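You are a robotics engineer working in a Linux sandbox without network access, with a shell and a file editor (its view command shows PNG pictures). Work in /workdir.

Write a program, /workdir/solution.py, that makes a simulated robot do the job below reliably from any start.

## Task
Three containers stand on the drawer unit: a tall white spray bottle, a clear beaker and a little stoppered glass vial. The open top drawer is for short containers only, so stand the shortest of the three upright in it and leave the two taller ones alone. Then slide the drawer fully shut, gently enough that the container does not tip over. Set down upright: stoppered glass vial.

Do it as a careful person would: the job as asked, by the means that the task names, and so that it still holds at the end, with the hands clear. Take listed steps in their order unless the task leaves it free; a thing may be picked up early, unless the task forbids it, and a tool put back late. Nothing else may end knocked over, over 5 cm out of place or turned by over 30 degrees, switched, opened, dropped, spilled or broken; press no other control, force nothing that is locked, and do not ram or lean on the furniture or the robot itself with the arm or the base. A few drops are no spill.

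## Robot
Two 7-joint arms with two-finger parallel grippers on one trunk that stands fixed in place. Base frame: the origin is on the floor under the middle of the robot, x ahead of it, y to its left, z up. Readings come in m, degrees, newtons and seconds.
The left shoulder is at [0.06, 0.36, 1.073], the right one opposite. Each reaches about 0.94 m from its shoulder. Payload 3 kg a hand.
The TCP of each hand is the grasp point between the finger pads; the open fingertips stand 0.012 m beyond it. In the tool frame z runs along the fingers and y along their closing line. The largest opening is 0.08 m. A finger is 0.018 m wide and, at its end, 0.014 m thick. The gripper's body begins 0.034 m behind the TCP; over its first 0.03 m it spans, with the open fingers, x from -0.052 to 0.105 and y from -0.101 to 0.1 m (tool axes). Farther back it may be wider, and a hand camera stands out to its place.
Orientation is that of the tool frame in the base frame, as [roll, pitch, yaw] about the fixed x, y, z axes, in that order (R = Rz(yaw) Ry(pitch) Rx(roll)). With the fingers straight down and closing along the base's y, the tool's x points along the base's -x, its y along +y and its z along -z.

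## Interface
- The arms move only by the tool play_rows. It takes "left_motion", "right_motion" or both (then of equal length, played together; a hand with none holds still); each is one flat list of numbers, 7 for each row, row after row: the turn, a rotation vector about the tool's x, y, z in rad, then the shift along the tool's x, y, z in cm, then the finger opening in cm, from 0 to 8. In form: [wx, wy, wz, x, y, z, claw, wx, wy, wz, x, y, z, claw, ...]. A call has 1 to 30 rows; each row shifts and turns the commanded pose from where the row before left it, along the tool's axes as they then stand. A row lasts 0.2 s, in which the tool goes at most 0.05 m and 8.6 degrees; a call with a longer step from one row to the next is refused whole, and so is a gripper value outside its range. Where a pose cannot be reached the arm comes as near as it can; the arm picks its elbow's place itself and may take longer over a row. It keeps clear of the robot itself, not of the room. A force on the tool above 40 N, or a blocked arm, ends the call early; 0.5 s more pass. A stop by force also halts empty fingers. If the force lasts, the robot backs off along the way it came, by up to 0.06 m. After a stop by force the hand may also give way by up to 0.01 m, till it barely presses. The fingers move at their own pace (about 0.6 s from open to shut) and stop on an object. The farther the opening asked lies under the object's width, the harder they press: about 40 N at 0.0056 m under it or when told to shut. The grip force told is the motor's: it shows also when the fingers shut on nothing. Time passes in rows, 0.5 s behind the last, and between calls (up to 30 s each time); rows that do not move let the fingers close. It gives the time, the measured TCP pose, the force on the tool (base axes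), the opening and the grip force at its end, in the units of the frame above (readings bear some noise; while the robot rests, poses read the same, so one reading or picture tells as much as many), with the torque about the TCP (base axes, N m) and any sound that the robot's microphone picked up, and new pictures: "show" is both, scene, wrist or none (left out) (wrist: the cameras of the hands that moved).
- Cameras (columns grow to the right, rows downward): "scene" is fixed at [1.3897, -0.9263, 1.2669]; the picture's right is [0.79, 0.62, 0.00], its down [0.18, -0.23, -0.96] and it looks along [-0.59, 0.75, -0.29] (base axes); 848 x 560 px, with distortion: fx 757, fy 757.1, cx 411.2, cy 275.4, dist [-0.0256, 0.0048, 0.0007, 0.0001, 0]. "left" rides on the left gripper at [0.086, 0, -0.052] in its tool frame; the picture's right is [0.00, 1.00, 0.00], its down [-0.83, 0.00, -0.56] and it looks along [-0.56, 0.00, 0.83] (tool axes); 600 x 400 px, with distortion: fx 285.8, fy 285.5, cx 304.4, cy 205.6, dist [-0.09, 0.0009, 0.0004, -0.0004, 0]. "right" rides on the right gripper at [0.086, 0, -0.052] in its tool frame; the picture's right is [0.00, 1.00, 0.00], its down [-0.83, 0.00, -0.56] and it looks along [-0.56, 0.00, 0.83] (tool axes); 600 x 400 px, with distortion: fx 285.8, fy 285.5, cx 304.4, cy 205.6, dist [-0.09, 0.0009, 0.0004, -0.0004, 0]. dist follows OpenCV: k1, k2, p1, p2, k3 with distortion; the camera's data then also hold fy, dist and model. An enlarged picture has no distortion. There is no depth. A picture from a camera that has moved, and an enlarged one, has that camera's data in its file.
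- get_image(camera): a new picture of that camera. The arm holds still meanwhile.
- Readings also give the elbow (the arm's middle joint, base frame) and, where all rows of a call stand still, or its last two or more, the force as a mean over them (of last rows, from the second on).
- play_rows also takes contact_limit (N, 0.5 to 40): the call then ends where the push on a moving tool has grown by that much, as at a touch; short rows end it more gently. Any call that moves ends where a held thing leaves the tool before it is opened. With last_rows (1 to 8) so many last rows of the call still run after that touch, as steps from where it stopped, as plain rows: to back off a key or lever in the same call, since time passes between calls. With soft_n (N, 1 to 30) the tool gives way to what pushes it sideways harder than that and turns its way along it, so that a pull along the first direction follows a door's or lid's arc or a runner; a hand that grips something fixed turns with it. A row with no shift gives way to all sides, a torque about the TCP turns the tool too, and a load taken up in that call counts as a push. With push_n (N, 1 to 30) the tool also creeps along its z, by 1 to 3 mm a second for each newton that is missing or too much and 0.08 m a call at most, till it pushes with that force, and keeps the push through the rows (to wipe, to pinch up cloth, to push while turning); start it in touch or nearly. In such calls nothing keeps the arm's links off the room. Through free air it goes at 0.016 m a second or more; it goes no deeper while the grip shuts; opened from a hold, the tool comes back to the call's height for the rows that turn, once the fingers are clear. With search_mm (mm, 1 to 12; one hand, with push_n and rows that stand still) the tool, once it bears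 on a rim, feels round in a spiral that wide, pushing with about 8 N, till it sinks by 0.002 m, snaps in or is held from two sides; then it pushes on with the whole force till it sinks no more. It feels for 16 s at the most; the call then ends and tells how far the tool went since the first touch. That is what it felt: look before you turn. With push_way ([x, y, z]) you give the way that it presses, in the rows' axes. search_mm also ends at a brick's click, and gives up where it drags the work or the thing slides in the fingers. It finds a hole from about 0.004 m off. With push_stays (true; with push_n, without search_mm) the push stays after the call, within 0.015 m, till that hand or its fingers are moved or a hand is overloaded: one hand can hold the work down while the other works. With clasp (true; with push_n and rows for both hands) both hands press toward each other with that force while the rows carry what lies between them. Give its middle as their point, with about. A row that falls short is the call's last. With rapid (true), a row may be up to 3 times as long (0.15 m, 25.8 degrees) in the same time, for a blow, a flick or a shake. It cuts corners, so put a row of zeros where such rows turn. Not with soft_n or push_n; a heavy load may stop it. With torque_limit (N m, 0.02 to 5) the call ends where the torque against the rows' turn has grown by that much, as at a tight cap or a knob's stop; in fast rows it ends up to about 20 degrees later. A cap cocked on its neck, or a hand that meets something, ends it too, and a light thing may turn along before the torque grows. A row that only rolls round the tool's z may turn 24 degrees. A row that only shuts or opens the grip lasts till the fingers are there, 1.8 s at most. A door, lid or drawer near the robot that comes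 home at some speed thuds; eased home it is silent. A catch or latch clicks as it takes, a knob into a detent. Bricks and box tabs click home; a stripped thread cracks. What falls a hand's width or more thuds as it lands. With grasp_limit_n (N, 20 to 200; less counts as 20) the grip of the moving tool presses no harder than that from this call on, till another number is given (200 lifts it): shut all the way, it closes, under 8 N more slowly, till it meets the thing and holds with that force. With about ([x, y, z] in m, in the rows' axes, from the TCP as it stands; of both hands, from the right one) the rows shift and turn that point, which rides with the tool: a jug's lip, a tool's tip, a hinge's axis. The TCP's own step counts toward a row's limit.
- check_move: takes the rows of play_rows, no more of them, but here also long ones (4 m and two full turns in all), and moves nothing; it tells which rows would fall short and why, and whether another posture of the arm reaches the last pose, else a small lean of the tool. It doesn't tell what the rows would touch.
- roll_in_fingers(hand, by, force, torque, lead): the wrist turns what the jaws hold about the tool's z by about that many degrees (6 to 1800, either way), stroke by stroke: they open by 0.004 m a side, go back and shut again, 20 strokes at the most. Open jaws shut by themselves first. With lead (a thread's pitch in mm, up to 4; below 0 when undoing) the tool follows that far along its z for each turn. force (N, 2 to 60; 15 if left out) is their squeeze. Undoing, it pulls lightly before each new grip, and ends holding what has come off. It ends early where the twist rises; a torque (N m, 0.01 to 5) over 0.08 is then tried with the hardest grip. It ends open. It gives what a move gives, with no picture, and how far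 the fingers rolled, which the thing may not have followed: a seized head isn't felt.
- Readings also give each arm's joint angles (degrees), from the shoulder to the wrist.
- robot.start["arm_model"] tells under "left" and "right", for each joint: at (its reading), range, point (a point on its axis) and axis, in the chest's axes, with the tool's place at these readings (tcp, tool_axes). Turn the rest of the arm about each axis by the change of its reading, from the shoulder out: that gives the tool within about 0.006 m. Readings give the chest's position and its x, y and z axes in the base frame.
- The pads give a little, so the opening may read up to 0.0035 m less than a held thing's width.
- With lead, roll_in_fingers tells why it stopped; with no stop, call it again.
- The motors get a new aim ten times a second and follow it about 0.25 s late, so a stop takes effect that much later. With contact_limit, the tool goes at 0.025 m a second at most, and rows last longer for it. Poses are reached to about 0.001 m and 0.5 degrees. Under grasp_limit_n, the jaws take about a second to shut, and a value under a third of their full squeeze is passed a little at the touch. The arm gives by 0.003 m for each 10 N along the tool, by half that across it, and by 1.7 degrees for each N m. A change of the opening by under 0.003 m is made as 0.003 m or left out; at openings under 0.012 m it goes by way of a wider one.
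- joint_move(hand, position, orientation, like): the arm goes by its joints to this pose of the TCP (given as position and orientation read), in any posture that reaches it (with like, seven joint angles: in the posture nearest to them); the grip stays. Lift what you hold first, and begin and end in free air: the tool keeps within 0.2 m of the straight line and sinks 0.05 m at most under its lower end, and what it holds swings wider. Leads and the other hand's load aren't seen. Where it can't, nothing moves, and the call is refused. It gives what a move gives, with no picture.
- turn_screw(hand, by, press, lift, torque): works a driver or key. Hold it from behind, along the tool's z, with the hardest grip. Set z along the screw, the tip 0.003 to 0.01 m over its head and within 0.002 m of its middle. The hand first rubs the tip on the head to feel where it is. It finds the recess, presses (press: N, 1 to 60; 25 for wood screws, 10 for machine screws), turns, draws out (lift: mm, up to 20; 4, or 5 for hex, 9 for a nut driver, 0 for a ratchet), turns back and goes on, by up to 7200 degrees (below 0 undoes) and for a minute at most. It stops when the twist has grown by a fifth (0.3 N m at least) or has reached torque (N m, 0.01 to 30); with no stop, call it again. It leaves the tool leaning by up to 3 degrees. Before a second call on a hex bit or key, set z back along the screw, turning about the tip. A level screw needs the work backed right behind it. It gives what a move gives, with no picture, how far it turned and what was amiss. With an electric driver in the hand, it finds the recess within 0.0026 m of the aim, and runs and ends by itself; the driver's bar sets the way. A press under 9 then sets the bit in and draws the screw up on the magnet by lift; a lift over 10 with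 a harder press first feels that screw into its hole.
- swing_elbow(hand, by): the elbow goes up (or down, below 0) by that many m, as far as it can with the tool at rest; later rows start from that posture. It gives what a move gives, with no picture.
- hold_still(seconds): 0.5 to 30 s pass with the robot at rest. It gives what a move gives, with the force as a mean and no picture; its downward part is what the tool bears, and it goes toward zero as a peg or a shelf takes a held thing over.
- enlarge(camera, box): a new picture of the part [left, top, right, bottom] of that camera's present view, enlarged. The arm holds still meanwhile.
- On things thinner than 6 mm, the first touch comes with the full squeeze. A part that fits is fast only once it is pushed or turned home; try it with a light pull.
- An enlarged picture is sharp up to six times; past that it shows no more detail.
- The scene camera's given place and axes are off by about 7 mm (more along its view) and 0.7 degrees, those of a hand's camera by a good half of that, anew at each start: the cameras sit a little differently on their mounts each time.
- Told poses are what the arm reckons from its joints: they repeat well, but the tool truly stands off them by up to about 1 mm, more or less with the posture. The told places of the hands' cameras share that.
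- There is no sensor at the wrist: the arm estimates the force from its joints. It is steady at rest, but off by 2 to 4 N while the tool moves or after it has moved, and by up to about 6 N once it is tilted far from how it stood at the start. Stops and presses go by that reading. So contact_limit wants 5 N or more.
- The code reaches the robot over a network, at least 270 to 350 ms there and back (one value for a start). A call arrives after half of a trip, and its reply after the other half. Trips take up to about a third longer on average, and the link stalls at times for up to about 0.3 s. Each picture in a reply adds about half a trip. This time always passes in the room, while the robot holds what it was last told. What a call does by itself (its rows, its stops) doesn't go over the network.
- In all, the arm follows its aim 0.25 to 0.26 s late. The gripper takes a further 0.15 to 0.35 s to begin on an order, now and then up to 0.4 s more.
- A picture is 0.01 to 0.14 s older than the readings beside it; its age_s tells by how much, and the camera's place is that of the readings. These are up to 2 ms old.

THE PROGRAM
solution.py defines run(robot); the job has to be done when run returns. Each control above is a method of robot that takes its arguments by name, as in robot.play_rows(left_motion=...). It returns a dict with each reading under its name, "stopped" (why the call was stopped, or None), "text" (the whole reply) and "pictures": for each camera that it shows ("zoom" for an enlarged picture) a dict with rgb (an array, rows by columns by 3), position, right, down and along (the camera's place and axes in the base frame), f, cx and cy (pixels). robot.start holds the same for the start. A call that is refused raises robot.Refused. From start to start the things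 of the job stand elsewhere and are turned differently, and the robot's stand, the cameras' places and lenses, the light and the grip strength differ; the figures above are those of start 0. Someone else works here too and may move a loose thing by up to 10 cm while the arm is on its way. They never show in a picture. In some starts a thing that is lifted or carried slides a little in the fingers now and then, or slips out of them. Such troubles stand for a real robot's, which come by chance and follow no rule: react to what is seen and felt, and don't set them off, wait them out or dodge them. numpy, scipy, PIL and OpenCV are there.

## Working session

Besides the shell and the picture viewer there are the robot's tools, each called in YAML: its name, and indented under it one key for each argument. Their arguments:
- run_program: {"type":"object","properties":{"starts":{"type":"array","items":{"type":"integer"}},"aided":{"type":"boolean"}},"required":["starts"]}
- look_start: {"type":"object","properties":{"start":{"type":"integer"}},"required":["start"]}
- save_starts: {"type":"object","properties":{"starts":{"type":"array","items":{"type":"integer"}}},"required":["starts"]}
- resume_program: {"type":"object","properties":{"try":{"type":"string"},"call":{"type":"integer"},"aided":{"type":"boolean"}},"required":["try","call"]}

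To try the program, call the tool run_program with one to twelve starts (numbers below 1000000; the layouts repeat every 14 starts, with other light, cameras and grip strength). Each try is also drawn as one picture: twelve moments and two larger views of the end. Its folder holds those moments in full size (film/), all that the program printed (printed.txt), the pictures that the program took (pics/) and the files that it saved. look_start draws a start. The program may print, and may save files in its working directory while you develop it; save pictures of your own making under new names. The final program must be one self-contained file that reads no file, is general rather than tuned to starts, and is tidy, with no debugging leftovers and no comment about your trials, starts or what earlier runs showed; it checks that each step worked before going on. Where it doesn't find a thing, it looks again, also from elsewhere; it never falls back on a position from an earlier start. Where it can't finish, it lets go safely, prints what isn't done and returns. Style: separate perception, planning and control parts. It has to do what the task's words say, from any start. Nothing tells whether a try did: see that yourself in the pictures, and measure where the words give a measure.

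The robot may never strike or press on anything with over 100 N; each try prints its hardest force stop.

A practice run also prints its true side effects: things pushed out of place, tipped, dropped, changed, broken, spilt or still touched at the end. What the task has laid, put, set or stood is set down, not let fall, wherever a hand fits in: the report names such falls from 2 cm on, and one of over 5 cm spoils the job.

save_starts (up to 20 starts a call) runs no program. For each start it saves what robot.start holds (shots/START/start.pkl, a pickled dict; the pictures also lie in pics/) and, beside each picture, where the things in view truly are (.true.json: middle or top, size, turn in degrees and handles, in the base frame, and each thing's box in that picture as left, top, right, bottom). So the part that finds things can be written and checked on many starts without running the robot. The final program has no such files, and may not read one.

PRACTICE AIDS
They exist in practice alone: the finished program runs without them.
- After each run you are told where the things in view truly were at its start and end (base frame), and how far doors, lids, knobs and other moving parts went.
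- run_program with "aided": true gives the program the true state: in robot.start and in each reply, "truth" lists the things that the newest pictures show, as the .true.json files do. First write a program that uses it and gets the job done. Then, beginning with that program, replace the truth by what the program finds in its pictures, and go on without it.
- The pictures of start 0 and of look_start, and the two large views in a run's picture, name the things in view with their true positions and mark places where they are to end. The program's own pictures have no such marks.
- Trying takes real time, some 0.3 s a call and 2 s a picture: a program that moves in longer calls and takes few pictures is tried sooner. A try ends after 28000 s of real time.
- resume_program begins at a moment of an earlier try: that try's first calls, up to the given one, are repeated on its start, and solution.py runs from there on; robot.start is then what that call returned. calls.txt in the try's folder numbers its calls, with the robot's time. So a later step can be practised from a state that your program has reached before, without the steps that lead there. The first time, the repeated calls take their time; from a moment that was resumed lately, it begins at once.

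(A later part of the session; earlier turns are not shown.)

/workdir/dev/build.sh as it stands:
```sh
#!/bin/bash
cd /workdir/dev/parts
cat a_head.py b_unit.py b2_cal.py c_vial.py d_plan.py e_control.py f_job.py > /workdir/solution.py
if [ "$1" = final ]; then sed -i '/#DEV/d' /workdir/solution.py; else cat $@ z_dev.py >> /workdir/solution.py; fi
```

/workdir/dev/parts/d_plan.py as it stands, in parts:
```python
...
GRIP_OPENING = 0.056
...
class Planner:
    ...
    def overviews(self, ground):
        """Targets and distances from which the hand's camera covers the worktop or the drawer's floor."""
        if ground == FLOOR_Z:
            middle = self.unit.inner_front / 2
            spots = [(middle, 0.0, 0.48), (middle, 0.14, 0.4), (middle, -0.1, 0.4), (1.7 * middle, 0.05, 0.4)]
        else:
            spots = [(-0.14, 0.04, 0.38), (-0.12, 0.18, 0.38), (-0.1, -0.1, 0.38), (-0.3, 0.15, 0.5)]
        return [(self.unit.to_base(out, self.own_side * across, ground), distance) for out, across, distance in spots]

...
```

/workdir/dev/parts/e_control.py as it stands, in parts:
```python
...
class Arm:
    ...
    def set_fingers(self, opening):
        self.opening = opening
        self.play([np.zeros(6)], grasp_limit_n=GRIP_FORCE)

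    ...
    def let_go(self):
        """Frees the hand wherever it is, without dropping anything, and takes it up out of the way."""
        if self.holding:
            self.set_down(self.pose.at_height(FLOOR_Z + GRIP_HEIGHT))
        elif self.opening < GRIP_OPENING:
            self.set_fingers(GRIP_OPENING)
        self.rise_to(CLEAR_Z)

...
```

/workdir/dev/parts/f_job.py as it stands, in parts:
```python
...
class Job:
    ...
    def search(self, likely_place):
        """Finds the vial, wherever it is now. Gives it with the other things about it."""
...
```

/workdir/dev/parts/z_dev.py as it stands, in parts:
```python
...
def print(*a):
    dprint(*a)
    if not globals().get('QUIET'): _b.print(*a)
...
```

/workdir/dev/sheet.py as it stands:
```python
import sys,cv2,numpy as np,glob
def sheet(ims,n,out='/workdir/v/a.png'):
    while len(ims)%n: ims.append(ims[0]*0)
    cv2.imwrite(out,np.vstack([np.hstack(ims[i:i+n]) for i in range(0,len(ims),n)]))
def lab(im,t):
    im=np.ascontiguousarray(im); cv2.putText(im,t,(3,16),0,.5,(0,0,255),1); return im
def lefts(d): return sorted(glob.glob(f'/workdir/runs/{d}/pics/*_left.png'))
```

run_program:
  starts: [2,6,9]
  aided: true

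```text
start 2: the program ran to its end; ended at 135 s after 51 calls; force stops 0; side effects: none; picture: runs/007_start2/film.png
truly, at the start (base frame, m): stoppered vial middle [0.772, 0.359, 0.894], turned -135.0 degrees; top supply unit drawer inside top [0.715, 0.008, 0.728], turned -45.0 degrees; top supply unit drawer middle [0.67, -0.037, 0.744], slid to 0.445 (shut 0.0, open 0.445); rubber stopper middle [0.772, 0.359, 0.916], turned -135.0 degrees
truly, at the end (base frame, m): stoppered vial middle [1.039, 0.259, 0.752], turned -167.0 degrees; top supply unit drawer middle [0.984, 0.277, 0.744], slid to -0.0 (shut 0.0, open 0.445); cleanroom sponge middle [1.024, 0.147, 0.883]; waste beaker middle [0.971, 0.375, 0.917], turned -135.0 degrees; inspection lamp button middle [0.464, -0.72, 1.177], slid to -0.0 (shut 0.0, open 0.004); rubber stopper middle [1.039, 0.259, 0.775], turned -167.0 degrees
truly, parts that move: top supply unit drawer slides from 0 (shut) to 445 (open) mm: 445 at the start, 0 to 445 on the way, -0 at the end; second supply unit drawer slides from 0 (shut) to 445 (open) mm: 0 at the start, 0 to 0 on the way, 0 at the end; inspection lamp button slides from 0 (shut) to 4 (open) mm: -0 at the start, -0 to -0 on the way, -0 at the end
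Done: the vial stands in the drawer, and the drawer is shut.

start 6: the program ran to its end; ended at 122 s after 46 calls; force stops 0; side effects: none; picture: runs/007_start6/film.png
truly, at the start (base frame, m): stoppered vial middle [0.776, 0.214, 0.894], turned -135.0 degrees; top supply unit drawer inside top [0.68, -0.098, 0.728], turned -45.0 degrees; top supply unit drawer middle [0.634, -0.144, 0.744], slid to 0.445 (shut 0.0, open 0.445); rubber stopper middle [0.776, 0.214, 0.916], turned -135.0 degrees; waste beaker middle [0.975, 0.23, 0.917], turned -135.0 degrees
truly, at the end (base frame, m): stoppered vial middle [0.971, 0.127, 0.752], turned -158.0 degrees; top supply unit drawer middle [0.949, 0.171, 0.744], slid to -0.0 (shut 0.0, open 0.445); cleanroom sponge middle [0.989, 0.041, 0.883]; waste beaker middle [0.975, 0.23, 0.917], turned -135.0 degrees; rubber stopper middle [0.971, 0.127, 0.775], turned -158.0 degrees
truly, parts that move: top supply unit drawer slides from 0 (shut) to 445 (open) mm: 445 at the start, 0 to 445 on the way, -0 at the end; second supply unit drawer slides from 0 (shut) to 445 (open) mm: 0 at the start, 0 to 0 on the way, 0 at the end; third supply unit drawer slides from 0 (shut) to 445 (open) mm: 0 at the start, 0 to 0 on the way, 0 at the end
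Done: the vial stands in the drawer, and the drawer is shut.

start 9: the program ran to its end; ended at 130 s after 45 calls; force stops 0; side effects: none; picture: runs/007_start9/film.png
truly, at the start (base frame, m): stoppered vial middle [0.437, 0.8, 0.894], turned -90.0 degrees; top supply unit drawer inside top [0.5, 0.511, 0.728], turned 0.0 degrees; top supply unit drawer middle [0.5, 0.447, 0.744], slid to 0.445 (shut 0.0, open 0.445); rubber stopper middle [0.437, 0.8, 0.916], turned -90.0 degrees
truly, at the end (base frame, m): stoppered vial middle [0.6, 0.878, 0.752], turned -145.0 degrees; top supply unit drawer middle [0.5, 0.892, 0.744], slid to -0.0 (shut 0.0, open 0.445); cleanroom sponge middle [0.62, 0.828, 0.883]; waste beaker middle [0.567, 0.952, 0.917], turned -90.0 degrees; rubber stopper middle [0.6, 0.878, 0.775], turned -145.0 degrees; inspection lamp button middle [0.837, -0.181, 1.177], slid to -0.0 (shut 0.0, open 0.004)
truly, parts that move: top supply unit drawer slides from 0 (shut) to 445 (open) mm: 445 at the start, -0 to 445 on the way, -0 at the end; digital scale tare button slides from 0 (shut) to 2 (open) mm: -0 at the start, -0 to -0 on the way, -0 at the end; second supply unit drawer slides from 0 (shut) to 445 (open) mm: 0 at the start, 0 to 0 on the way, 0 at the end; third supply unit drawer slides from 0 (shut) to 445 (open) mm: 0 at the start, 0 to 0 on the way, 0 at the end; inspection lamp button slides from 0 (shut) to 4 (open) mm: -0 at the start, -0 to -0 on the way, -0 at the end
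Done: the vial stands in the drawer, and the drawer is shut.
```

```bash
cd /workdir/runs && grep -v "Plan(" 007_start6/dev.txt | sed -E 's/ q \[[^]]*\]//; s/ +/ /g; s/\{.camera.: .left.\}//' | cut -c1-190; grep -E "match|Unit|short" 007_start2/dev.txt | cut -c1-200
```

```text
Unit(origin=array([0.7868, 0.0153, 0. ]), heading=3.91826417072727, opening=0.42300000000000004, support=6.83591188122616)
 # 1 play_ t 5.0 [0.4603, -0.3603, 1.2927] [-180.0, 0.1, -180.0] F [-1.3, 2.6, 1.7] w 0.0799 0.0 
 # 2 joint t 10.9 [0.5585, -0.0329, 1.1033] [179.7, -40.0, -38.1] F [0.8, -1.4, 0.2] w 0.0799 0.1 
 # 3 play_ t 11.8 [0.5586, -0.0327, 1.1032] [-179.6, -40.1, -38.4] F [1.0, -1.3, 0.1] w 0.0799 0.0 
 # 4 get_image  [([0.776, 0.214, 0.894], 0)]
 # 5 play_ t 15.6 [0.7559, 0.1695, 1.1473] [-179.9, -39.8, -15.4] F [0.0, -2.7, 1.2] w 0.0799 0.1 
 # 6 get_image  [([0.776, 0.214, 0.894], 0)]
Unit(origin=array([0.7882, 0.0111, 0. ]), heading=3.9269908169872414, opening=0.445, support=7.010758184236386) left [-0.0015 -0.0004 -0.0013]
 # 7 play_ t 18.9 [0.7554, 0.1666, 1.1472] [179.8, -40.2, -15.2] F [1.1, -1.5, 1.3] w 0.0799 0.0 
 # 8 get_image  [([0.776, 0.214, 0.894], 0)]
 match_standing_vial 0.87 [-0.1352 -0.1515] [0.7767 0.2138] 0.53 [0.44 0.04] 0
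 # 9 play_ t 22.3 [0.6991, 0.2294, 1.0107] [-179.7, -40.0, -12.0] F [0.7, -1.8, 3.7] w 0.0799 0.1 
 # 10 get_image  [([0.776, 0.214, 0.894], 0)]
 match_standing_vial 0.87 [-0.1347 -0.1512] [0.7766 0.2133] 0.48 [0.32 0.08] 0
 # 11 play_ t 26.8 [0.7451, 0.2206, 0.9952] [179.7, -35.7, -11.6] F [-0.9, -0.5, 1.2] w 0.0559 0.0 
 # 12 play_ t 28.4 [0.7443, 0.2201, 0.9442] [-179.8, -36.1, -11.3] F [-1.5, -2.1, 2.1] w 0.0559 0.0 
 # 13 get_image  [([0.776, 0.214, 0.894], 0)]
 match_standing_vial 0.87 [-0.1341 -0.1517] [0.7758 0.2131] 0.62 [0.41 0.11] 0
 # 14 play_ t 31.4 [0.7766, 0.2131, 0.89] [179.9, -36.1, -11.6] F [0.9, -0.6, 1.9] w 0.0559 0.0 
 # 15 play_ t 33.5 [0.7765, 0.2132, 0.8903] [179.9, -36.2, -11.6] F [0.7, -0.6, 1.9] w 0.0221 22.6 
 # 16 play_ t 35.1 [0.777, 0.2133, 0.925] [-180.0, -36.2, -11.6] F [-0.4, -0.4, 0.6] w 0.0221 23.1 
 # 17 play_ t 41.9 [0.6544, -0.193, 0.7835] [-179.9, -36.0, -43.0] F [-1.8, -2.6, -0.2] w 0.0218 21.5 
 # 18 play_ t 47.8 [0.6552, -0.1938, 0.7489] [-179.9, -36.0, -43.1] F [0.2, -1.8, 2.2] w 0.0218 21.8 stopped in row 25 (left hand): the force on the tool changed by as much as was asked; the
 # 19 play_ t 49.4 [0.6543, -0.1929, 0.7487] [180.0, -36.0, -43.1] F [0.2, -2.5, 1.8] w 0.0559 0.0 
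 # 20 play_ t 52.1 [0.6564, -0.1929, 0.9949] [179.5, -35.6, -42.6] F [0.0, -2.2, -0.5] w 0.0559 0.0 
 # 21 play_ t 54.0 [0.5956, -0.1387, 0.9944] [-179.7, -40.3, -43.1] F [-0.3, -1.7, 1.2] w 0.0559 0.1 
 # 22 play_ t 55.8 [0.5962, -0.1388, 0.8695] [-179.8, -40.0, -43.0] F [-0.4, -2.8, 0.8] w 0.0559 0.0 
 # 23 get_image  [([0.654, -0.19, 0.752], 0)]
 match_standing_vial 0.728 [0.238 0.0476] [ 0.6536 -0.1909] 0.65 [0.53 0.06] 0
 # 24 play_ t 58.4 [0.5964, -0.1379, 0.9941] [179.6, -39.9, -42.6] F [0.4, -1.4, 0.1] w 0.0559 0.0 
 # 25 play_ t 59.8 [0.596, -0.1388, 1.065] [-179.7, -39.8, -43.1] F [-0.4, -2.7, -0.2] w 0.0286 0.0 
 # 26 joint t 63.5 [0.2915, -0.1463, 1.0652] [179.9, -14.9, 45.0] F [-1.2, -0.1, 2.2] w 0.0 0.0 
 # 27 play_ t 64.8 [0.2911, -0.146, 0.9951] [-179.9, -15.1, 45.0] F [-1.0, -0.2, 1.5] w 0.0 0.0 
 # 28 play_ t 67.4 [0.2914, -0.147, 0.82] [-179.9, -15.1, 45.0] F [-0.9, 0.0, 2.8] w 0.0 0.0 
 # 29 play_ t 74.2 [0.3962, -0.0421, 0.8198] [-179.9, -15.0, 44.9] F [-2.5, -1.6, 1.0] w 0.0 0.0 
 # 30 play_ t 77.8 [0.4447, 0.0068, 0.8196] [-179.9, -14.9, 44.9] F [-6.2, -4.4, 1.6] w 0.0 0.1 
 # 31 play_ t 80.8 [0.4564, 0.0181, 0.8196] [-179.9, -15.0, 44.9] F [-4.3, -4.2, 1.2] w 0.0 0.0 
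short -7.595894105138495e-05 False
 # 32 play_ t 82.4 [0.4357, -0.0025, 0.8196] [179.6, -15.0, 45.0] F [0.5, 2.0, 0.6] w 0.0 0.0 
 # 33 play_ t 85.3 [0.4354, -0.0026, 1.065] [-179.8, -14.9, 44.9] F [-1.3, -0.5, 1.0] w 0.0 0.0 
 # 34 joint t 88.6 [0.6137, -0.0039, 1.0648] [179.8, -39.9, -33.4] F [-0.6, -1.8, 1.0] w 0.0 0.1 
 # 35 play_ t 89.8 [0.6138, -0.0047, 1.0445] [-179.6, -40.2, -33.7] F [0.2, -1.0, 1.0] w 0.0 0.2 
 # 36 get_image  [([0.791, -0.052, 0.752], 0)]
Unit(origin=array([0.7882, 0.0111, 0. ]), heading=3.9269908169872414, opening=0.25, support=7.010758184236386)
 match_standing_vial 0.728 [0.0424 0.0483] [ 0.7924 -0.0531] 0.65 [0.58 0.04] 0
 # 37 play_ t 91.8 [0.6139, -0.0047, 1.0648] [179.8, -39.9, -33.3] F [0.0, -2.0, 0.7] w 0.0 0.0 
 # 38 joint t 95.4 [0.54, -0.1763, 1.0657] [-179.8, -75.9, 34.7] F [0.7, 0.5, 2.9] w 0.0 0.1 
 # 39 play_ t 96.8 [0.5397, -0.1764, 0.9946] [179.7, -76.1, 35.4] F [1.3, 0.9, 4.7] w 0.0 0.0 
 # 40 play_ t 100.0 [0.5399, -0.1764, 0.7648] [180.0, -76.0, 35.0] F [1.0, -0.4, 4.6] w 0.0 0.0 
 # 41 play_ t 106.8 [0.6447, -0.0711, 0.7653] [179.8, -75.9, 35.0] F [-1.1, -4.9, 4.5] w 0.0 0.1 
 # 42 play_ t 112.4 [0.7317, 0.0169, 0.7655] [180.0, -76.0, 35.1] F [0.1, -0.6, 3.3] w 0.0 0.1 ['heard: click']
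 # 43 play_ t 115.8 [0.7388, 0.0236, 0.7656] [-179.9, -76.0, 35.0] F [0.6, 0.6, 2.8] w 0.0 0.1 stopped in row 13 (left hand): the force on the tool changed by as much as was asked; the comma
short 0.002913205825618652 True
 # 44 play_ t 117.4 [0.7171, 0.0022, 0.7655] [180.0, -76.0, 35.0] F [1.2, 2.1, 5.2] w 0.0 0.1 
Done: the vial stands in the drawer, and the drawer is shut.
 # 45 play_ t 119.0 [0.7173, 0.0023, 0.7656] [180.0, -76.0, 35.1] F [1.2, 2.2, 5.1] w 0.0554 0.1 
 # 46 play_ t 121.6 [0.7169, 0.0027, 0.9944] [-179.9, -75.9, 35.0] F [1.5, 0.6, 3.4] w 0.0554 0.1 
Unit(origin=array([0.8216, 0.1169, 0.    ]), heading=3.91826417072727, opening=0.447, support=8.264766011080937)
Unit(origin=array([0.8273, 0.1169, 0.    ]), heading=3.9269908169872414, opening=0.445, support=7.259967933215787) left [-0.0004  0.0022  0.0009]
     match_standing_vial 0.87 [-0.2686 -0.0882] [0.9549 0.3692] 0.05 [-0.22  0.03] 0
     match_lying_vial 0.87 [-0.154 -0.196] [0.7976 0.3644] 0.08 [0.04 0.1  0.09] 137
     match_standing_vial 0.728 [0.3575 0.2108] [ 0.7236 -0.285 ] 0.12 [ 0.12 -0.  ] 0
     match_lying_vial 0.728 [-0.0408  0.2335] [ 1.0213 -0.0194] 0.07 [0.01 0.07 0.07] 165
     match_standing_vial 0.87 [-0.1349 -0.2091] [0.7749 0.3601] 0.52 [0.46 0.03] 0
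     match_standing_vial 0.87 [-0.1332 -0.2097] [0.7732 0.3594] 0.50 [0.35 0.07] 0
     match_standing_vial 0.87 [-0.1324 -0.2098] [0.7725 0.3589] 0.74 [0.54 0.1 ] 0
     match_standing_vial 0.728 [0.1972 0.0507] [ 0.7238 -0.0584] 0.60 [0.49 0.06] 0
short 0.0010111498409485745 False
Unit(origin=array([0.8273, 0.1169, 0.    ]), heading=3.9269908169872414, opening=0.29, support=7.259967933215787)
     match_standing_vial 0.728 [0.04   0.0518] [0.8356 0.0519] 0.52 [0.46 0.03] 0
short 0.001896207266737736 True
```

View /workdir/runs/007_start2/film.png

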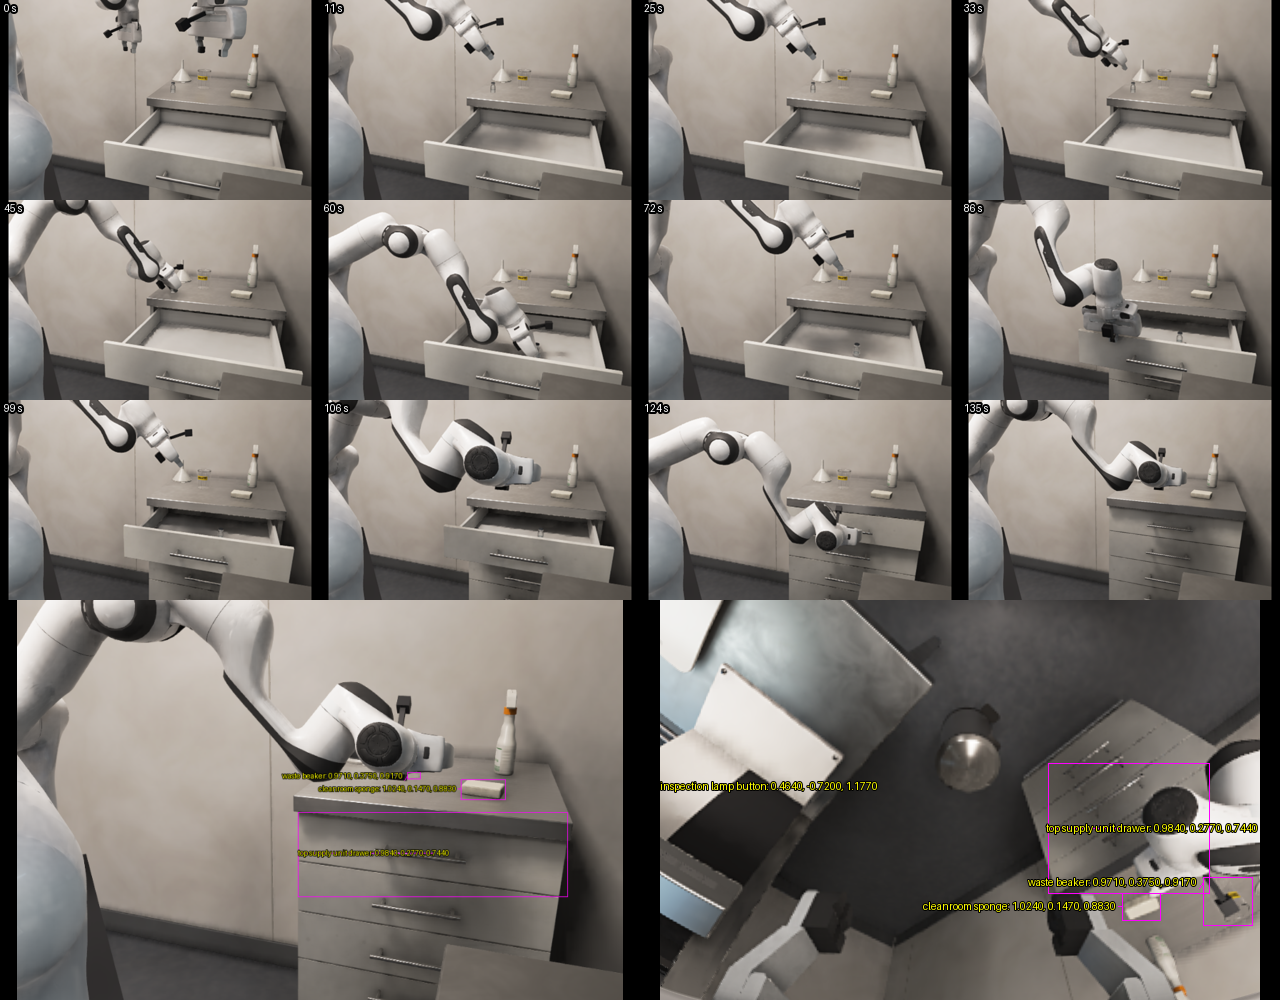

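```bash
cd /workdir/dev && python - <<'E'
s=open('parts/e_control.py').read()
s=s.replace('''        elif self.opening < GRIP_OPENING:
            self.set_fingers(GRIP_OPENING)
''','')
open('parts/e_control.py','w').write(s)
s=open('parts/d_plan.py').read()
s=s.replace('(-0.14, 0.04, 0.38), (-0.12, 0.18, 0.38)','(-0.13, 0.09, 0.38), (-0.1, 0.22, 0.38)')
open('parts/d_plan.py','w').write(s)
E
./build.sh
```

```text
(no output)
```

run_program:
  starts: [40,41,42,43,44,45,46,47,48,49,50,51]
  aided: true

```text
start 40: the program ran to its end; ended at 120 s after 46 calls; force stops 0; side effects: none; picture: runs/008_start40/film.png
truly, at the start (base frame, m): stoppered vial middle [0.933, 0.269, 0.894], turned -135.0 degrees; top supply unit drawer inside top [0.75, 0.043, 0.728], turned -45.0 degrees; top supply unit drawer middle [0.705, -0.002, 0.744], slid to 0.445 (shut 0.0, open 0.445)
truly, at the end (base frame, m): stoppered vial middle [1.076, 0.294, 0.752], turned -148.0 degrees; top supply unit drawer middle [1.02, 0.313, 0.744], slid to -0.0 (shut 0.0, open 0.445); cleanroom sponge middle [1.059, 0.183, 0.883]; inspection lamp button middle [0.499, -0.685, 1.177], slid to -0.0 (shut 0.0, open 0.004); waste beaker middle [1.132, 0.285, 0.917], turned -135.0 degrees; rubber stopper middle [1.076, 0.294, 0.775], turned -148.0 degrees
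truly, parts that move: top supply unit drawer slides from 0 (shut) to 445 (open) mm: 445 at the start, 0 to 445 on the way, -0 at the end; second supply unit drawer slides from 0 (shut) to 445 (open) mm: 0 at the start, 0 to 0 on the way, 0 at the end; third supply unit drawer slides from 0 (shut) to 445 (open) mm: 0 at the start, 0 to 0 on the way, 0 at the end; inspection lamp button slides from 0 (shut) to 4 (open) mm: -0 at the start, -0 to -0 on the way, -0 at the end
Done: the vial stands in the drawer, and the drawer is shut.

start 41: the program ran to its end; ended at 121 s after 42 calls; force stops 0; side effects: none; picture: runs/008_start41/film.png
truly, at the start (base frame, m): stoppered vial middle [0.782, 0.137, 0.894], turned -135.0 degrees; top supply unit drawer inside top [0.609, -0.098, 0.728], turned -45.0 degrees; top supply unit drawer middle [0.564, -0.144, 0.744], slid to 0.445 (shut 0.0, open 0.445); rubber stopper middle [0.782, 0.137, 0.916], turned -135.0 degrees; cleanroom sponge middle [0.918, 0.041, 0.883]
truly, at the end (base frame, m): stoppered vial middle [0.904, 0.122, 0.752], turned -161.0 degrees; top supply unit drawer middle [0.878, 0.171, 0.744], slid to -0.0 (shut 0.0, open 0.445); cleanroom sponge middle [0.918, 0.041, 0.883]; rubber stopper middle [0.904, 0.122, 0.775], turned -161.0 degrees; waste beaker middle [0.981, 0.153, 0.917], turned -135.0 degrees
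truly, parts that move: top supply unit drawer slides from 0 (shut) to 445 (open) mm: 445 at the start, -0 to 445 on the way, -0 at the end; second supply unit drawer slides from 0 (shut) to 445 (open) mm: 0 at the start, 0 to 0 on the way, 0 at the end; third supply unit drawer slides from 0 (shut) to 445 (open) mm: 0 at the start, 0 to 0 on the way, 0 at the end
Done: the vial stands in the drawer, and the drawer is shut.

start 42: the program ran to its end; ended at 123 s after 46 calls; force stops 0; side effects: none; picture: runs/008_start42/film.png
truly, at the start (base frame, m): stoppered vial middle [0.935, 0.267, 0.894], turned -135.0 degrees; top supply unit drawer inside top [0.75, 0.043, 0.728], turned -45.0 degrees; top supply unit drawer middle [0.705, -0.002, 0.744], slid to 0.445 (shut 0.0, open 0.445); rubber stopper middle [0.935, 0.267, 0.916], turned -135.0 degrees
truly, at the end (base frame, m): stoppered vial middle [1.073, 0.296, 0.752], turned -158.0 degrees; top supply unit drawer middle [1.02, 0.313, 0.744], slid to -0.0 (shut 0.0, open 0.445); cleanroom sponge middle [1.059, 0.183, 0.883]; inspection lamp button middle [0.499, -0.685, 1.177], slid to -0.0 (shut 0.0, open 0.004); waste beaker middle [1.135, 0.282, 0.917], turned -135.0 degrees; rubber stopper middle [1.073, 0.296, 0.775], turned -158.0 degrees
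truly, parts that move: top supply unit drawer slides from 0 (shut) to 445 (open) mm: 445 at the start, -0 to 445 on the way, -0 at the end; second supply unit drawer slides from 0 (shut) to 445 (open) mm: 0 at the start, 0 to 0 on the way, 0 at the end; third supply unit drawer slides from 0 (shut) to 445 (open) mm: 0 at the start, 0 to 0 on the way, 0 at the end; inspection lamp button slides from 0 (shut) to 4 (open) mm: -0 at the start, -0 to -0 on the way, -0 at the end
Done: the vial stands in the drawer, and the drawer is shut.

start 43: the program ran to its end; ended at 122 s after 45 calls; force stops 0; side effects: none; picture: runs/008_start43/film.png
truly, at the start (base frame, m): stoppered vial middle [0.783, 0.277, 0.894], turned -135.0 degrees; top supply unit drawer inside top [0.68, -0.027, 0.728], turned -45.0 degrees; top supply unit drawer middle [0.634, -0.073, 0.744], slid to 0.445 (shut 0.0, open 0.445); rubber stopper middle [0.783, 0.277, 0.916], turned -135.0 degrees; waste beaker middle [0.983, 0.293, 0.917], turned -135.0 degrees
truly, at the end (base frame, m): stoppered vial middle [0.972, 0.194, 0.752], turned -158.0 degrees; top supply unit drawer middle [0.949, 0.242, 0.744], slid to -0.0 (shut 0.0, open 0.445); cleanroom sponge middle [0.989, 0.112, 0.883]; waste beaker middle [0.983, 0.293, 0.917], turned -135.0 degrees; rubber stopper middle [0.972, 0.194, 0.775], turned -158.0 degrees; inspection lamp button middle [0.428, -0.755, 1.177], slid to -0.0 (shut 0.0, open 0.004)
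truly, parts that move: top supply unit drawer slides from 0 (shut) to 445 (open) mm: 445 at the start, -0 to 445 on the way, -0 at the end; inspection lamp button slides from 0 (shut) to 4 (open) mm: -0 at the start, -0 to -0 on the way, -0 at the end
Done: the vial stands in the drawer, and the drawer is shut.

start 44: the program ran to its end; ended at 130 s after 48 calls; force stops 0; side effects: none; picture: runs/008_start44/film.png
truly, at the start (base frame, m): stoppered vial middle [0.772, 0.359, 0.894], turned -135.0 degrees; top supply unit drawer inside top [0.715, 0.008, 0.728], turned -45.0 degrees; top supply unit drawer middle [0.67, -0.037, 0.744], slid to 0.445 (shut 0.0, open 0.445); rubber stopper middle [0.772, 0.359, 0.916], turned -135.0 degrees
truly, at the end (base frame, m): stoppered vial middle [1.035, 0.259, 0.752], turned -168.0 degrees; top supply unit drawer middle [0.984, 0.277, 0.744], slid to -0.0 (shut 0.0, open 0.445); cleanroom sponge middle [1.024, 0.147, 0.883]; waste beaker middle [0.971, 0.375, 0.917], turned -135.0 degrees; inspection lamp button middle [0.464, -0.72, 1.177], slid to -0.0 (shut 0.0, open 0.004); rubber stopper middle [1.035, 0.259, 0.775], turned -168.0 degrees
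truly, parts that move: top supply unit drawer slides from 0 (shut) to 445 (open) mm: 445 at the start, -0 to 445 on the way, -0 at the end; second supply unit drawer slides from 0 (shut) to 445 (open) mm: 0 at the start, 0 to 0 on the way, 0 at the end; inspection lamp button slides from 0 (shut) to 4 (open) mm: -0 at the start, -0 to -0 on the way, -0 at the end
Done: the vial stands in the drawer, and the drawer is shut.

start 45: the program ran to its end; ended at 126 s after 46 calls; force stops 0; side effects: none; picture: runs/008_start45/film.png
truly, at the start (base frame, m): stoppered vial middle [0.95, 0.252, 0.894], turned -135.0 degrees; top supply unit drawer inside top [0.75, 0.043, 0.728], turned -45.0 degrees; top supply unit drawer middle [0.705, -0.002, 0.744], slid to 0.445 (shut 0.0, open 0.445)
truly, at the end (base frame, m): stoppered vial middle [1.079, 0.299, 0.752], turned -152.0 degrees; top supply unit drawer middle [1.02, 0.313, 0.744], slid to -0.0 (shut 0.0, open 0.445); cleanroom sponge middle [1.059, 0.183, 0.883]; inspection lamp button middle [0.499, -0.685, 1.177], slid to -0.0 (shut 0.0, open 0.004); waste beaker middle [1.15, 0.267, 0.917], turned -135.0 degrees; rubber stopper middle [1.079, 0.299, 0.775], turned -152.0 degrees
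truly, parts that move: top supply unit drawer slides from 0 (shut) to 445 (open) mm: 445 at the start, 0 to 445 on the way, -0 at the end; second supply unit drawer slides from 0 (shut) to 445 (open) mm: 0 at the start, 0 to 0 on the way, 0 at the end; third supply unit drawer slides from 0 (shut) to 445 (open) mm: 0 at the start, 0 to 0 on the way, 0 at the end; inspection lamp button slides from 0 (shut) to 4 (open) mm: -0 at the start, -0 to -0 on the way, -0 at the end
Done: the vial stands in the drawer, and the drawer is shut.

start 46: the program ran to its end; ended at 125 s after 47 calls; force stops 0; side effects: none; picture: runs/008_start46/film.png
truly, at the start (base frame, m): stoppered vial middle [0.833, 0.369, 0.894], turned -135.0 degrees; top supply unit drawer inside top [0.75, 0.043, 0.728], turned -45.0 degrees; top supply unit drawer middle [0.705, -0.002, 0.744], slid to 0.445 (shut 0.0, open 0.445); rubber stopper middle [0.833, 0.369, 0.916], turned -135.0 degrees
truly, at the end (base frame, m): stoppered vial middle [1.072, 0.296, 0.752], turned -168.0 degrees; top supply unit drawer middle [1.02, 0.313, 0.744], slid to -0.0 (shut 0.0, open 0.445); cleanroom sponge middle [1.059, 0.183, 0.883]; inspection lamp button middle [0.499, -0.685, 1.177], slid to -0.0 (shut 0.0, open 0.004); waste beaker middle [1.032, 0.385, 0.917], turned -135.0 degrees; rubber stopper middle [1.072, 0.296, 0.775], turned -168.0 degrees
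truly, parts that move: top supply unit drawer slides from 0 (shut) to 445 (open) mm: 445 at the start, 0 to 445 on the way, -0 at the end; second supply unit drawer slides from 0 (shut) to 445 (open) mm: 0 at the start, 0 to 0 on the way, 0 at the end; inspection lamp button slides from 0 (shut) to 4 (open) mm: -0 at the start, -0 to -0 on the way, -0 at the end
Done: the vial stands in the drawer, and the drawer is shut.

start 47: the program ran to its end; ended at 122 s after 42 calls; force stops 0; side effects: none; picture: runs/008_start47/film.png
truly, at the start (base frame, m): stoppered vial middle [0.935, 0.267, 0.894], turned -135.0 degrees; top supply unit drawer inside top [0.75, 0.043, 0.728], turned -45.0 degrees; top supply unit drawer middle [0.705, -0.002, 0.744], slid to 0.445 (shut 0.0, open 0.445); rubber stopper middle [0.935, 0.267, 0.916], turned -135.0 degrees
truly, at the end (base frame, m): stoppered vial middle [1.071, 0.295, 0.752], turned -158.0 degrees; top supply unit drawer middle [1.02, 0.313, 0.744], slid to -0.0 (shut 0.0, open 0.445); cleanroom sponge middle [1.059, 0.183, 0.883]; inspection lamp button middle [0.499, -0.685, 1.177], slid to -0.0 (shut 0.0, open 0.004); waste beaker middle [1.135, 0.282, 0.917], turned -135.0 degrees; rubber stopper middle [1.071, 0.295, 0.775], turned -158.0 degrees
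truly, parts that move: top supply unit drawer slides from 0 (shut) to 445 (open) mm: 445 at the start, -0 to 445 on the way, -0 at the end; second supply unit drawer slides from 0 (shut) to 445 (open) mm: 0 at the start, 0 to 0 on the way, 0 at the end; third supply unit drawer slides from 0 (shut) to 445 (open) mm: 0 at the start, 0 to 0 on the way, 0 at the end; inspection lamp button slides from 0 (shut) to 4 (open) mm: -0 at the start, -0 to -0 on the way, -0 at the end
Done: the vial stands in the drawer, and the drawer is shut.

start 48: the program ran to its end; ended at 124 s after 45 calls; force stops 0; side effects: none; picture: runs/008_start48/film.png
truly, at the start (base frame, m): stoppered vial middle [0.776, 0.214, 0.894], turned -135.0 degrees; top supply unit drawer inside top [0.68, -0.098, 0.728], turned -45.0 degrees; top supply unit drawer middle [0.634, -0.143, 0.744], slid to 0.445 (shut 0.0, open 0.445); rubber stopper middle [0.776, 0.214, 0.916], turned -135.0 degrees
truly, at the end (base frame, m): stoppered vial middle [0.973, 0.124, 0.752], turned -165.0 degrees; top supply unit drawer middle [0.949, 0.171, 0.744], slid to -0.0 (shut 0.0, open 0.445); cleanroom sponge middle [0.989, 0.041, 0.883]; waste beaker middle [0.975, 0.23, 0.917], turned -135.0 degrees; rubber stopper middle [0.973, 0.124, 0.775], turned -165.0 degrees
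truly, parts that move: top supply unit drawer slides from 0 (shut) to 445 (open) mm: 445 at the start, -0 to 445 on the way, -0 at the end; second supply unit drawer slides from 0 (shut) to 445 (open) mm: 0 at the start, 0 to 0 on the way, 0 at the end; third supply unit drawer slides from 0 (shut) to 445 (open) mm: 0 at the start, 0 to 0 on the way, 0 at the end
Done: the vial stands in the drawer, and the drawer is shut.

start 49: the program ran to its end; ended at 124 s after 45 calls; force stops 0; side effects: none; picture: runs/008_start49/film.png
truly, at the start (base frame, m): stoppered vial middle [0.796, 0.123, 0.894], turned -135.0 degrees; top supply unit drawer inside top [0.609, -0.098, 0.728], turned -45.0 degrees; top supply unit drawer middle [0.564, -0.144, 0.744], slid to 0.445 (shut 0.0, open 0.445); rubber stopper middle [0.796, 0.123, 0.916], turned -135.0 degrees; cleanroom sponge middle [0.918, 0.041, 0.883]
truly, at the end (base frame, m): stoppered vial middle [0.907, 0.124, 0.752], turned -163.0 degrees; top supply unit drawer middle [0.878, 0.171, 0.744], slid to -0.0 (shut 0.0, open 0.445); cleanroom sponge middle [0.918, 0.041, 0.883]; rubber stopper middle [0.907, 0.124, 0.775], turned -163.0 degrees; waste beaker middle [0.995, 0.138, 0.917], turned -135.0 degrees
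truly, parts that move: top supply unit drawer slides from 0 (shut) to 445 (open) mm: 445 at the start, 0 to 445 on the way, -0 at the end; second supply unit drawer slides from 0 (shut) to 445 (open) mm: 0 at the start, 0 to 0 on the way, 0 at the end; third supply unit drawer slides from 0 (shut) to 445 (open) mm: 0 at the start, 0 to 0 on the way, 0 at the end
Done: the vial stands in the drawer, and the drawer is shut.

start 50: the program ran to its end; ended at 123 s after 45 calls; force stops 0; side effects: none; picture: runs/008_start50/film.png
truly, at the start (base frame, m): stoppered vial middle [0.838, 0.202, 0.894], turned -135.0 degrees; top supply unit drawer inside top [0.68, -0.098, 0.728], turned -45.0 degrees; top supply unit drawer middle [0.634, -0.144, 0.744], slid to 0.445 (shut 0.0, open 0.445); rubber stopper middle [0.838, 0.202, 0.916], turned -135.0 degrees
truly, at the end (base frame, m): stoppered vial middle [0.976, 0.117, 0.752], turned -159.0 degrees; top supply unit drawer middle [0.949, 0.171, 0.744], slid to -0.0 (shut 0.0, open 0.445); cleanroom sponge middle [0.989, 0.041, 0.883]; rubber stopper middle [0.977, 0.117, 0.774], turned -159.0 degrees; waste beaker middle [1.037, 0.217, 0.917], turned -135.0 degrees
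truly, parts that move: top supply unit drawer slides from 0 (shut) to 445 (open) mm: 445 at the start, -0 to 445 on the way, -0 at the end; second supply unit drawer slides from 0 (shut) to 445 (open) mm: 0 at the start, 0 to 0 on the way, 0 at the end
Done: the vial stands in the drawer, and the drawer is shut.

start 51: the program ran to its end; ended at 147 s after 56 calls; force stops 0; side effects: none; picture: runs/008_start51/film.png
truly, at the start (base frame, m): stoppered vial middle [0.437, 0.8, 0.894], turned -90.0 degrees; top supply unit drawer inside top [0.5, 0.511, 0.728], turned 0.0 degrees; top supply unit drawer middle [0.5, 0.447, 0.744], slid to 0.445 (shut 0.0, open 0.445); digital scale middle [0.73, -0.33, 0.929], turned -90.0 degrees; digital scale tare button middle [0.644, -0.385, 0.939], slid to -0.0 (shut 0.0, open 0.002)
truly, at the end (base frame, m): stoppered vial middle [0.601, 0.878, 0.752], turned -151.0 degrees; top supply unit drawer middle [0.5, 0.892, 0.744], slid to -0.0 (shut 0.0, open 0.445); cleanroom sponge middle [0.62, 0.828, 0.883]; waste beaker middle [0.567, 0.952, 0.917], turned -90.0 degrees; rubber stopper middle [0.601, 0.878, 0.775], turned -151.0 degrees; inspection lamp button middle [0.837, -0.181, 1.177], slid to -0.0 (shut 0.0, open 0.004)
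truly, parts that move: top supply unit drawer slides from 0 (shut) to 445 (open) mm: 445 at the start, 0 to 445 on the way, -0 at the end; digital scale tare button slides from 0 (shut) to 2 (open) mm: -0 at the start, -0 to -0 on the way, -0 at the end; second supply unit drawer slides from 0 (shut) to 445 (open) mm: 0 at the start, 0 to 0 on the way, 0 at the end; third supply unit drawer slides from 0 (shut) to 445 (open) mm: 0 at the start, 0 to 0 on the way, 0 at the end; inspection lamp button slides from 0 (shut) to 4 (open) mm: -0 at the start, -0 to -0 on the way, -0 at the end
Looking again: the vial slid in the fingers
Done: the vial stands in the drawer, and the drawer is shut.
```

```bash
cd /workdir/dev && cat > summ.py <<'E'
import sys,re,glob
for d in sorted(glob.glob(f'/workdir/runs/{sys.argv[1]}_start*'),key=lambda s:int(s.split('start')[-1])):
    out=[]
    for l in open(d+'/dev.txt').read().split('\n'):
        if m:=re.search(r'play_ t \S+ \[\S+ \S+ (\S+)\].* w (\S+) (\S+)',l):
            if float(m[3])>5: out.append('w%.1f@%d'%(1000*float(m[2]),1000*float(m[1])))
        if m:=re.search(r'match_(\w)\S+ \S+ \[.*?\] \[.*?\] (\S+)',l): out.append(m[1]+m[2].replace('0.','.'))
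        if m:=re.search(r'opening=(\S+), support=(.{3})',l): out.append('U%.3f/%s'%(float(m[1]),m[2]))
        if l.startswith('short'): out.append('sh%d%s'%(round(1000*float(l.split()[1])),l.split()[2][0]))
        if l.startswith(('Looking','Not done','INJ')): out.append('<'+l[:110]+'>')
        if m:=re.search(r"heard: ([^']*)",l): out.append(m[1])
    print(d.split('start')[-1],' '.join(out))
E
python summ.py 008;  grep -v "Plan(" ../runs/008_start50/dev.txt | sed -E 's/ q \[[^]]*\]//; s/ +/ /g; s/\{.camera.: .left.\}//' | cut -c1-150 | sed -n 17,31p
```

```text
40 U0.435/8.9 U0.447/8.0 s.60 s.64 s.86 w23.2@890 w23.2@925 w22.3@783 w22.3@749 s.80 w0.0@994 w0.0@820 w0.0@820 w0.0@820 w0.0@819 sh0F w0.0@819 w0.0@1064 w0.0@1045 U0.290/8.0 s.81 w0.0@1064 w0.0@994 w0.0@768 w0.0@767 w0.0@766 w0.0@763 click w0.0@765 sh3T w0.0@764 w0.0@994
41 U0.435/6.3 U0.445/6.7 s.47 s.53 s.63 w22.1@890 w21.4@924 w21.4@784 w21.4@752 w21.4@752 s.69 w0.0@994 w0.0@819 w0.0@820 w0.0@820 w0.0@820 sh1F w0.0@820 w0.0@1045 U0.252/6.7 s.68 w0.0@1065 w0.0@994 w0.0@767 w0.0@768 w0.0@768 w0.0@768 click sh2T w0.0@768 w0.0@995
42 U0.423/7.7 U0.445/7.5 s.49 s.57 s.81 w23.5@890 w23.5@924 w23.5@782 w23.5@748 s.71 w0.0@1065 w0.0@995 w0.0@820 w0.0@820 w0.0@819 w0.0@819 sh-1F w0.0@819 w0.0@1065 w0.0@1044 U0.292/7.5 s.68 w0.0@1064 w0.0@994 w0.0@768 w0.0@767 w0.0@767 w0.0@765 w0.0@766 click sh0T w0.0@767 w0.0@994
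43 U0.447/7.1 U0.443/7.5 s.52 s.58 s.67 w23.0@890 w23.0@925 w22.4@783 w22.4@750 s.70 w0.0@994 w0.0@820 w0.0@820 w0.0@820 w0.0@820 sh0F w0.0@819 w0.0@1065 w0.0@1044 U0.248/7.5 s.71 w0.0@1065 w0.0@995 w0.0@764 w0.0@764 w0.0@764 w0.0@764 click sh-2T w0.0@764 w0.0@995
44 U0.447/9.5 U0.445/8.4 s.58 s.50 s.75 w23.5@890 w23.5@925 w23.5@783 w23.5@748 s.67 w0.0@1064 w0.0@994 w0.0@820 w0.0@820 w0.0@819 w0.0@819 sh1F w0.0@819 w0.0@1065 w0.0@1045 U0.290/8.4 s.66 w0.0@1063 w0.0@994 w0.0@765 w0.0@764 w0.0@765 w0.0@765 sh21F w0.0@765 w0.0@764 w0.0@766 click sh-1T w0.0@766 w0.0@994
45 U0.435/9.2 U0.445/8.1 s.43 s.57 s.64 w23.5@889 w23.5@925 w23.5@782 w23.5@747 s.72 w0.0@995 w0.0@819 w0.0@819 w0.0@819 w0.0@819 sh1F w0.0@819 w0.0@1065 w0.0@1045 U0.296/8.1 s.68 w0.0@1064 w0.0@995 w0.0@767 w0.0@767 w0.0@768 w0.0@769 click w0.0@769 sh0T w0.0@768 w0.0@994
46 U0.435/9.9 U0.445/9.1 s.57 s.50 s.66 w23.6@890 w23.6@924 w23.2@783 w23.2@751 w23.2@751 s.69 w0.0@1064 w0.0@994 w0.0@820 w0.0@819 w0.0@820 w0.0@820 sh-1F w0.0@819 w0.0@1066 w0.0@1045 U0.284/9.1 s.69 w0.0@1064 w0.0@994 w0.0@767 w0.0@768 w0.0@769 w0.0@769 click w0.0@769 sh2T w0.0@768 w0.0@995
47 U0.435/8.2 U0.445/8.0 s.51 s.67 s.85 w23.4@889 w23.4@925 w23.4@783 w23.4@747 s.80 w0.0@995 w0.0@819 w0.0@819 w0.0@820 w0.0@819 sh-1F w0.0@820 w0.0@1044 U0.290/8.0 s.82 w0.0@1065 w0.0@994 w0.0@767 w0.0@768 w0.0@769 w0.0@769 w0.0@769 click sh-1T w0.0@769 w0.0@995
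48 U0.447/8.7 U0.445/7.1 s.55 s.47 s.58 w22.9@889 w22.9@924 w22.9@783 w22.9@747 s.63 w0.0@1064 w0.0@994 w0.0@819 w0.0@819 w0.0@819 w0.0@819 sh0F w0.0@820 w0.0@1064 w0.0@1045 U0.252/7.1 s.67 w0.0@1064 w0.0@995 w0.0@764 w0.0@764 w0.0@765 w0.0@766 click sh2T w0.0@765 w0.0@995
49 U0.435/6.5 U0.445/6.9 s.50 s.62 s.76 w21.8@890 w21.8@924 w21.8@783 w21.8@748 s.74 w0.0@995 w0.0@820 w0.0@820 w0.0@820 w0.0@820 sh-1F w0.0@819 w0.0@1064 w0.0@1045 U0.250/6.9 s.70 w0.0@1064 w0.0@995 w0.0@765 w0.0@765 w0.0@765 click w0.0@765 sh4T w0.0@765 w0.0@995
50 U0.435/8.4 U0.445/7.3 s.54 s.57 s.61 w22.6@890 w22.6@924 w18.0@782 pop w18.0@781 snap s.73 sh-1F U0.252/7.3 s.65 click sh0T
51 U0.447/7.9 U0.445/7.3 s.49 s.59 s.77 w22.3@889 w18.4@925 w18.0@925 w18.0@922 w18.0@922 <Looking again: the vial slid in the fingers> s.64 s.79 w21.6@890 w21.6@925 w20.5@782 w20.5@757 w20.5@757 s.94 w0.0@995 w0.0@819 w0.0@821 w0.0@822 w0.0@820 sh0F w0.0@819 w0.0@1064 w0.0@1061 U0.250/7.3 s.70 w0.0@994 w0.0@768 w0.0@767 w0.0@763 click w0.0@765 sh2T w0.0@765 w0.0@994
 # 13 get_image  [([0.838, 0.202, 0.894], 0)]
 match_standing_vial 0.87 [-0.1724 -0.1056] [0.8382 0.2021] 0.61 [0.43 0.09] 0
 # 14 play_ t 33.5 [0.8383, 0.2022, 0.8903] [179.9, -36.1, -11.6] F [0.6, -2.5, -2.5] w 0.056 0.0 
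 # 15 play_ t 35.6 [0.8383, 0.2019, 0.8903] [-179.8, -35.7, -11.8] F [0.3, -2.5, -2.9] w 0.0226 24.2 
 # 16 play_ t 37.4 [0.8399, 0.2019, 0.9249] [179.8, -36.2, -11.1] F [1.0, -2.4, -1.8] w 0.0226 24.3 
 # 17 play_ t 44.2 [0.6582, -0.1982, 0.782] [180.0, -35.9, -43.2] F [-0.9, -1.1, -0.9] w 0.018 23.3 ['heard: pop']
 # 18 play_ t 46.0 [0.6575, -0.1979, 0.7812] [-180.0, -36.2, -43.2] F [-0.3, -0.9, 0.1] w 0.018 23.7 stopped in row 4 (left hand): the force on the to
 # 19 play_ t 47.7 [0.6574, -0.1979, 0.7812] [-180.0, -36.2, -43.2] F [-0.1, -1.1, -0.4] w 0.056 0.1 ['heard: snap']
 # 20 play_ t 50.5 [0.658, -0.1985, 0.9944] [-180.0, -35.9, -43.2] F [-0.4, -1.1, -0.1] w 0.056 0.0 
 # 21 play_ t 52.6 [0.5991, -0.1439, 0.9959] [-180.0, -40.1, -42.8] F [0.8, -1.9, -0.2] w 0.056 0.0 
 # 22 play_ t 54.6 [0.5993, -0.1437, 0.8685] [-180.0, -39.8, -43.3] F [-1.4, -1.8, -1.5] w 0.056 0.0 
 # 23 get_image  [([0.659, -0.2, 0.752], 0)]
 match_standing_vial 0.728 [0.2382 0.0546] [ 0.6612 -0.2015] 0.73 [0.59 0.07] 0
 # 24 play_ t 57.6 [0.5996, -0.1429, 0.9953] [-179.9, -40.0, -43.2] F [-0.6, -2.0, -1.2] w 0.056 0.0 
 # 25 play_ t 59.0 [0.5994, -0.1433, 1.0642] [-179.9, -40.1, -43.3] F [0.4, -2.6, 0.1] w 0.0246 0.1 
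```

```bash
cd /workdir && sed -n 15,20p runs/008_start50/calls.txt | cut -c1-200; cat > solution.py <<'E'
def run(robot):
    print(robot.start['text'][-300:])
    for c in ('left','scene'):
        r=robot.get_image(camera=c)
        print([t for t in r['truth'] if 'stopper' in t['name']])
E
```

```text
15 35.6 s play_rows
16 37.4 s play_rows
17 44.2 s play_rows
18 46.0 s play_rows
19 47.7 s play_rows
20 50.5 s play_rows
```

resume_program:
  try: "008_start50"
  call: 17
  aided: true

```text
start 50: the program ran to its end; ended at 46 s after 2 calls; force stops 0; side effects: sample vial is still touched; sample vial/cap is still touched; picture: runs/009_start50/film.png
truly, at the start (base frame, m): stoppered vial middle [0.838, 0.202, 0.894], turned -135.0 degrees; top supply unit drawer inside top [0.68, -0.098, 0.728], turned -45.0 degrees; top supply unit drawer middle [0.634, -0.144, 0.744], slid to 0.445 (shut 0.0, open 0.445); rubber stopper middle [0.838, 0.202, 0.916], turned -135.0 degrees
truly, at the end (base frame, m): stoppered vial middle [0.66, -0.201, 0.753], turned -159.0 degrees; top supply unit drawer inside top [0.68, -0.098, 0.728], turned -45.0 degrees; top supply unit drawer middle [0.634, -0.144, 0.744], slid to 0.445 (shut 0.0, open 0.445); rubber stopper middle [0.661, -0.201, 0.776], turned -159.0 degrees; cleanroom sponge middle [0.989, 0.041, 0.883]
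truly, parts that move: top supply unit drawer slides from 0 (shut) to 445 (open) mm: 445 at the start, 445 to 445 on the way, 445 at the end; second supply unit drawer slides from 0 (shut) to 445 (open) mm: 0 at the start, 0 to 0 on the way, 0 at the end; third supply unit drawer slides from 0 (shut) to 445 (open) mm: 0 at the start, 0 to 0 on the way, 0 at the end
ight_grasp_force: 0.0
right_joint angles: [-1.1, -26.3, 0.8, 112.6, 0.4, 93.7, -0.3]
right_elbow: [-0.0057, -0.358, 1.3929]
left joints allow a turn about the tool's z of: [70.0, -340.0]
chest position: [0.0001, -0.0, 1.0731]
chest axes: [[1.0, 0.0, 0.0], [0.0, 1.0, 0.0], [0.0, 0.0, 1.0]]
heard: pop
[{'name': 'stoppered vial', 'centre': [0.66, -0.2, 0.753], 'size': [0.025, 0.025, 0.048], 'yaw': -159.0, 'tilt': 3, 'foot_top_z': [0.728, 0.778]}, {'name': 'rubber stopper', 'centre': [0.661, -0.201, 0.775], 'size': [0.019, 0.019, 0.01], 'yaw': -159.0, 'tilt': 3, 'foot_top_z': [0.77, 0.781]}]
[{'name': 'stoppered vial', 'centre': [0.66, -0.2, 0.753], 'size': [0.025, 0.025, 0.048], 'yaw': -159.0, 'tilt': 3, 'foot_top_z': [0.728, 0.778]}, {'name': 'rubber stopper', 'centre': [0.661, -0.201, 0.776], 'size': [0.019, 0.019, 0.01], 'yaw': -159.0, 'tilt': 3, 'foot_top_z': [0.77, 0.781]}]
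```

```bash
cd /workdir/dev && ls ../runs/009_start50/film ../runs/009_start50/pics | tr '\n' ' '; cat > s.py <<'E'
from sheet import *
F=sorted(glob.glob('/workdir/runs/009_start50/film/*'))
ims=[lab(cv2.resize(cv2.imread(f),(600,400)),f[-20:]) for f in F[9:12]]+[cv2.imread(lefts('009_start50')[-1])]
sheet(ims,2)
E
python s.py
```

```text
../runs/009_start50/film: 00_0s.png 01_11s.png 02_11s.png 03_16s.png 04_23s.png 05_29s.png 06_29s.png 07_36s.png 08_44s.png 09_45s.png 10_45s.png 11_46s.png  ../runs/009_start50/pics: 025_left.json 025_left.png 026_scene.json 026_scene.png 
```

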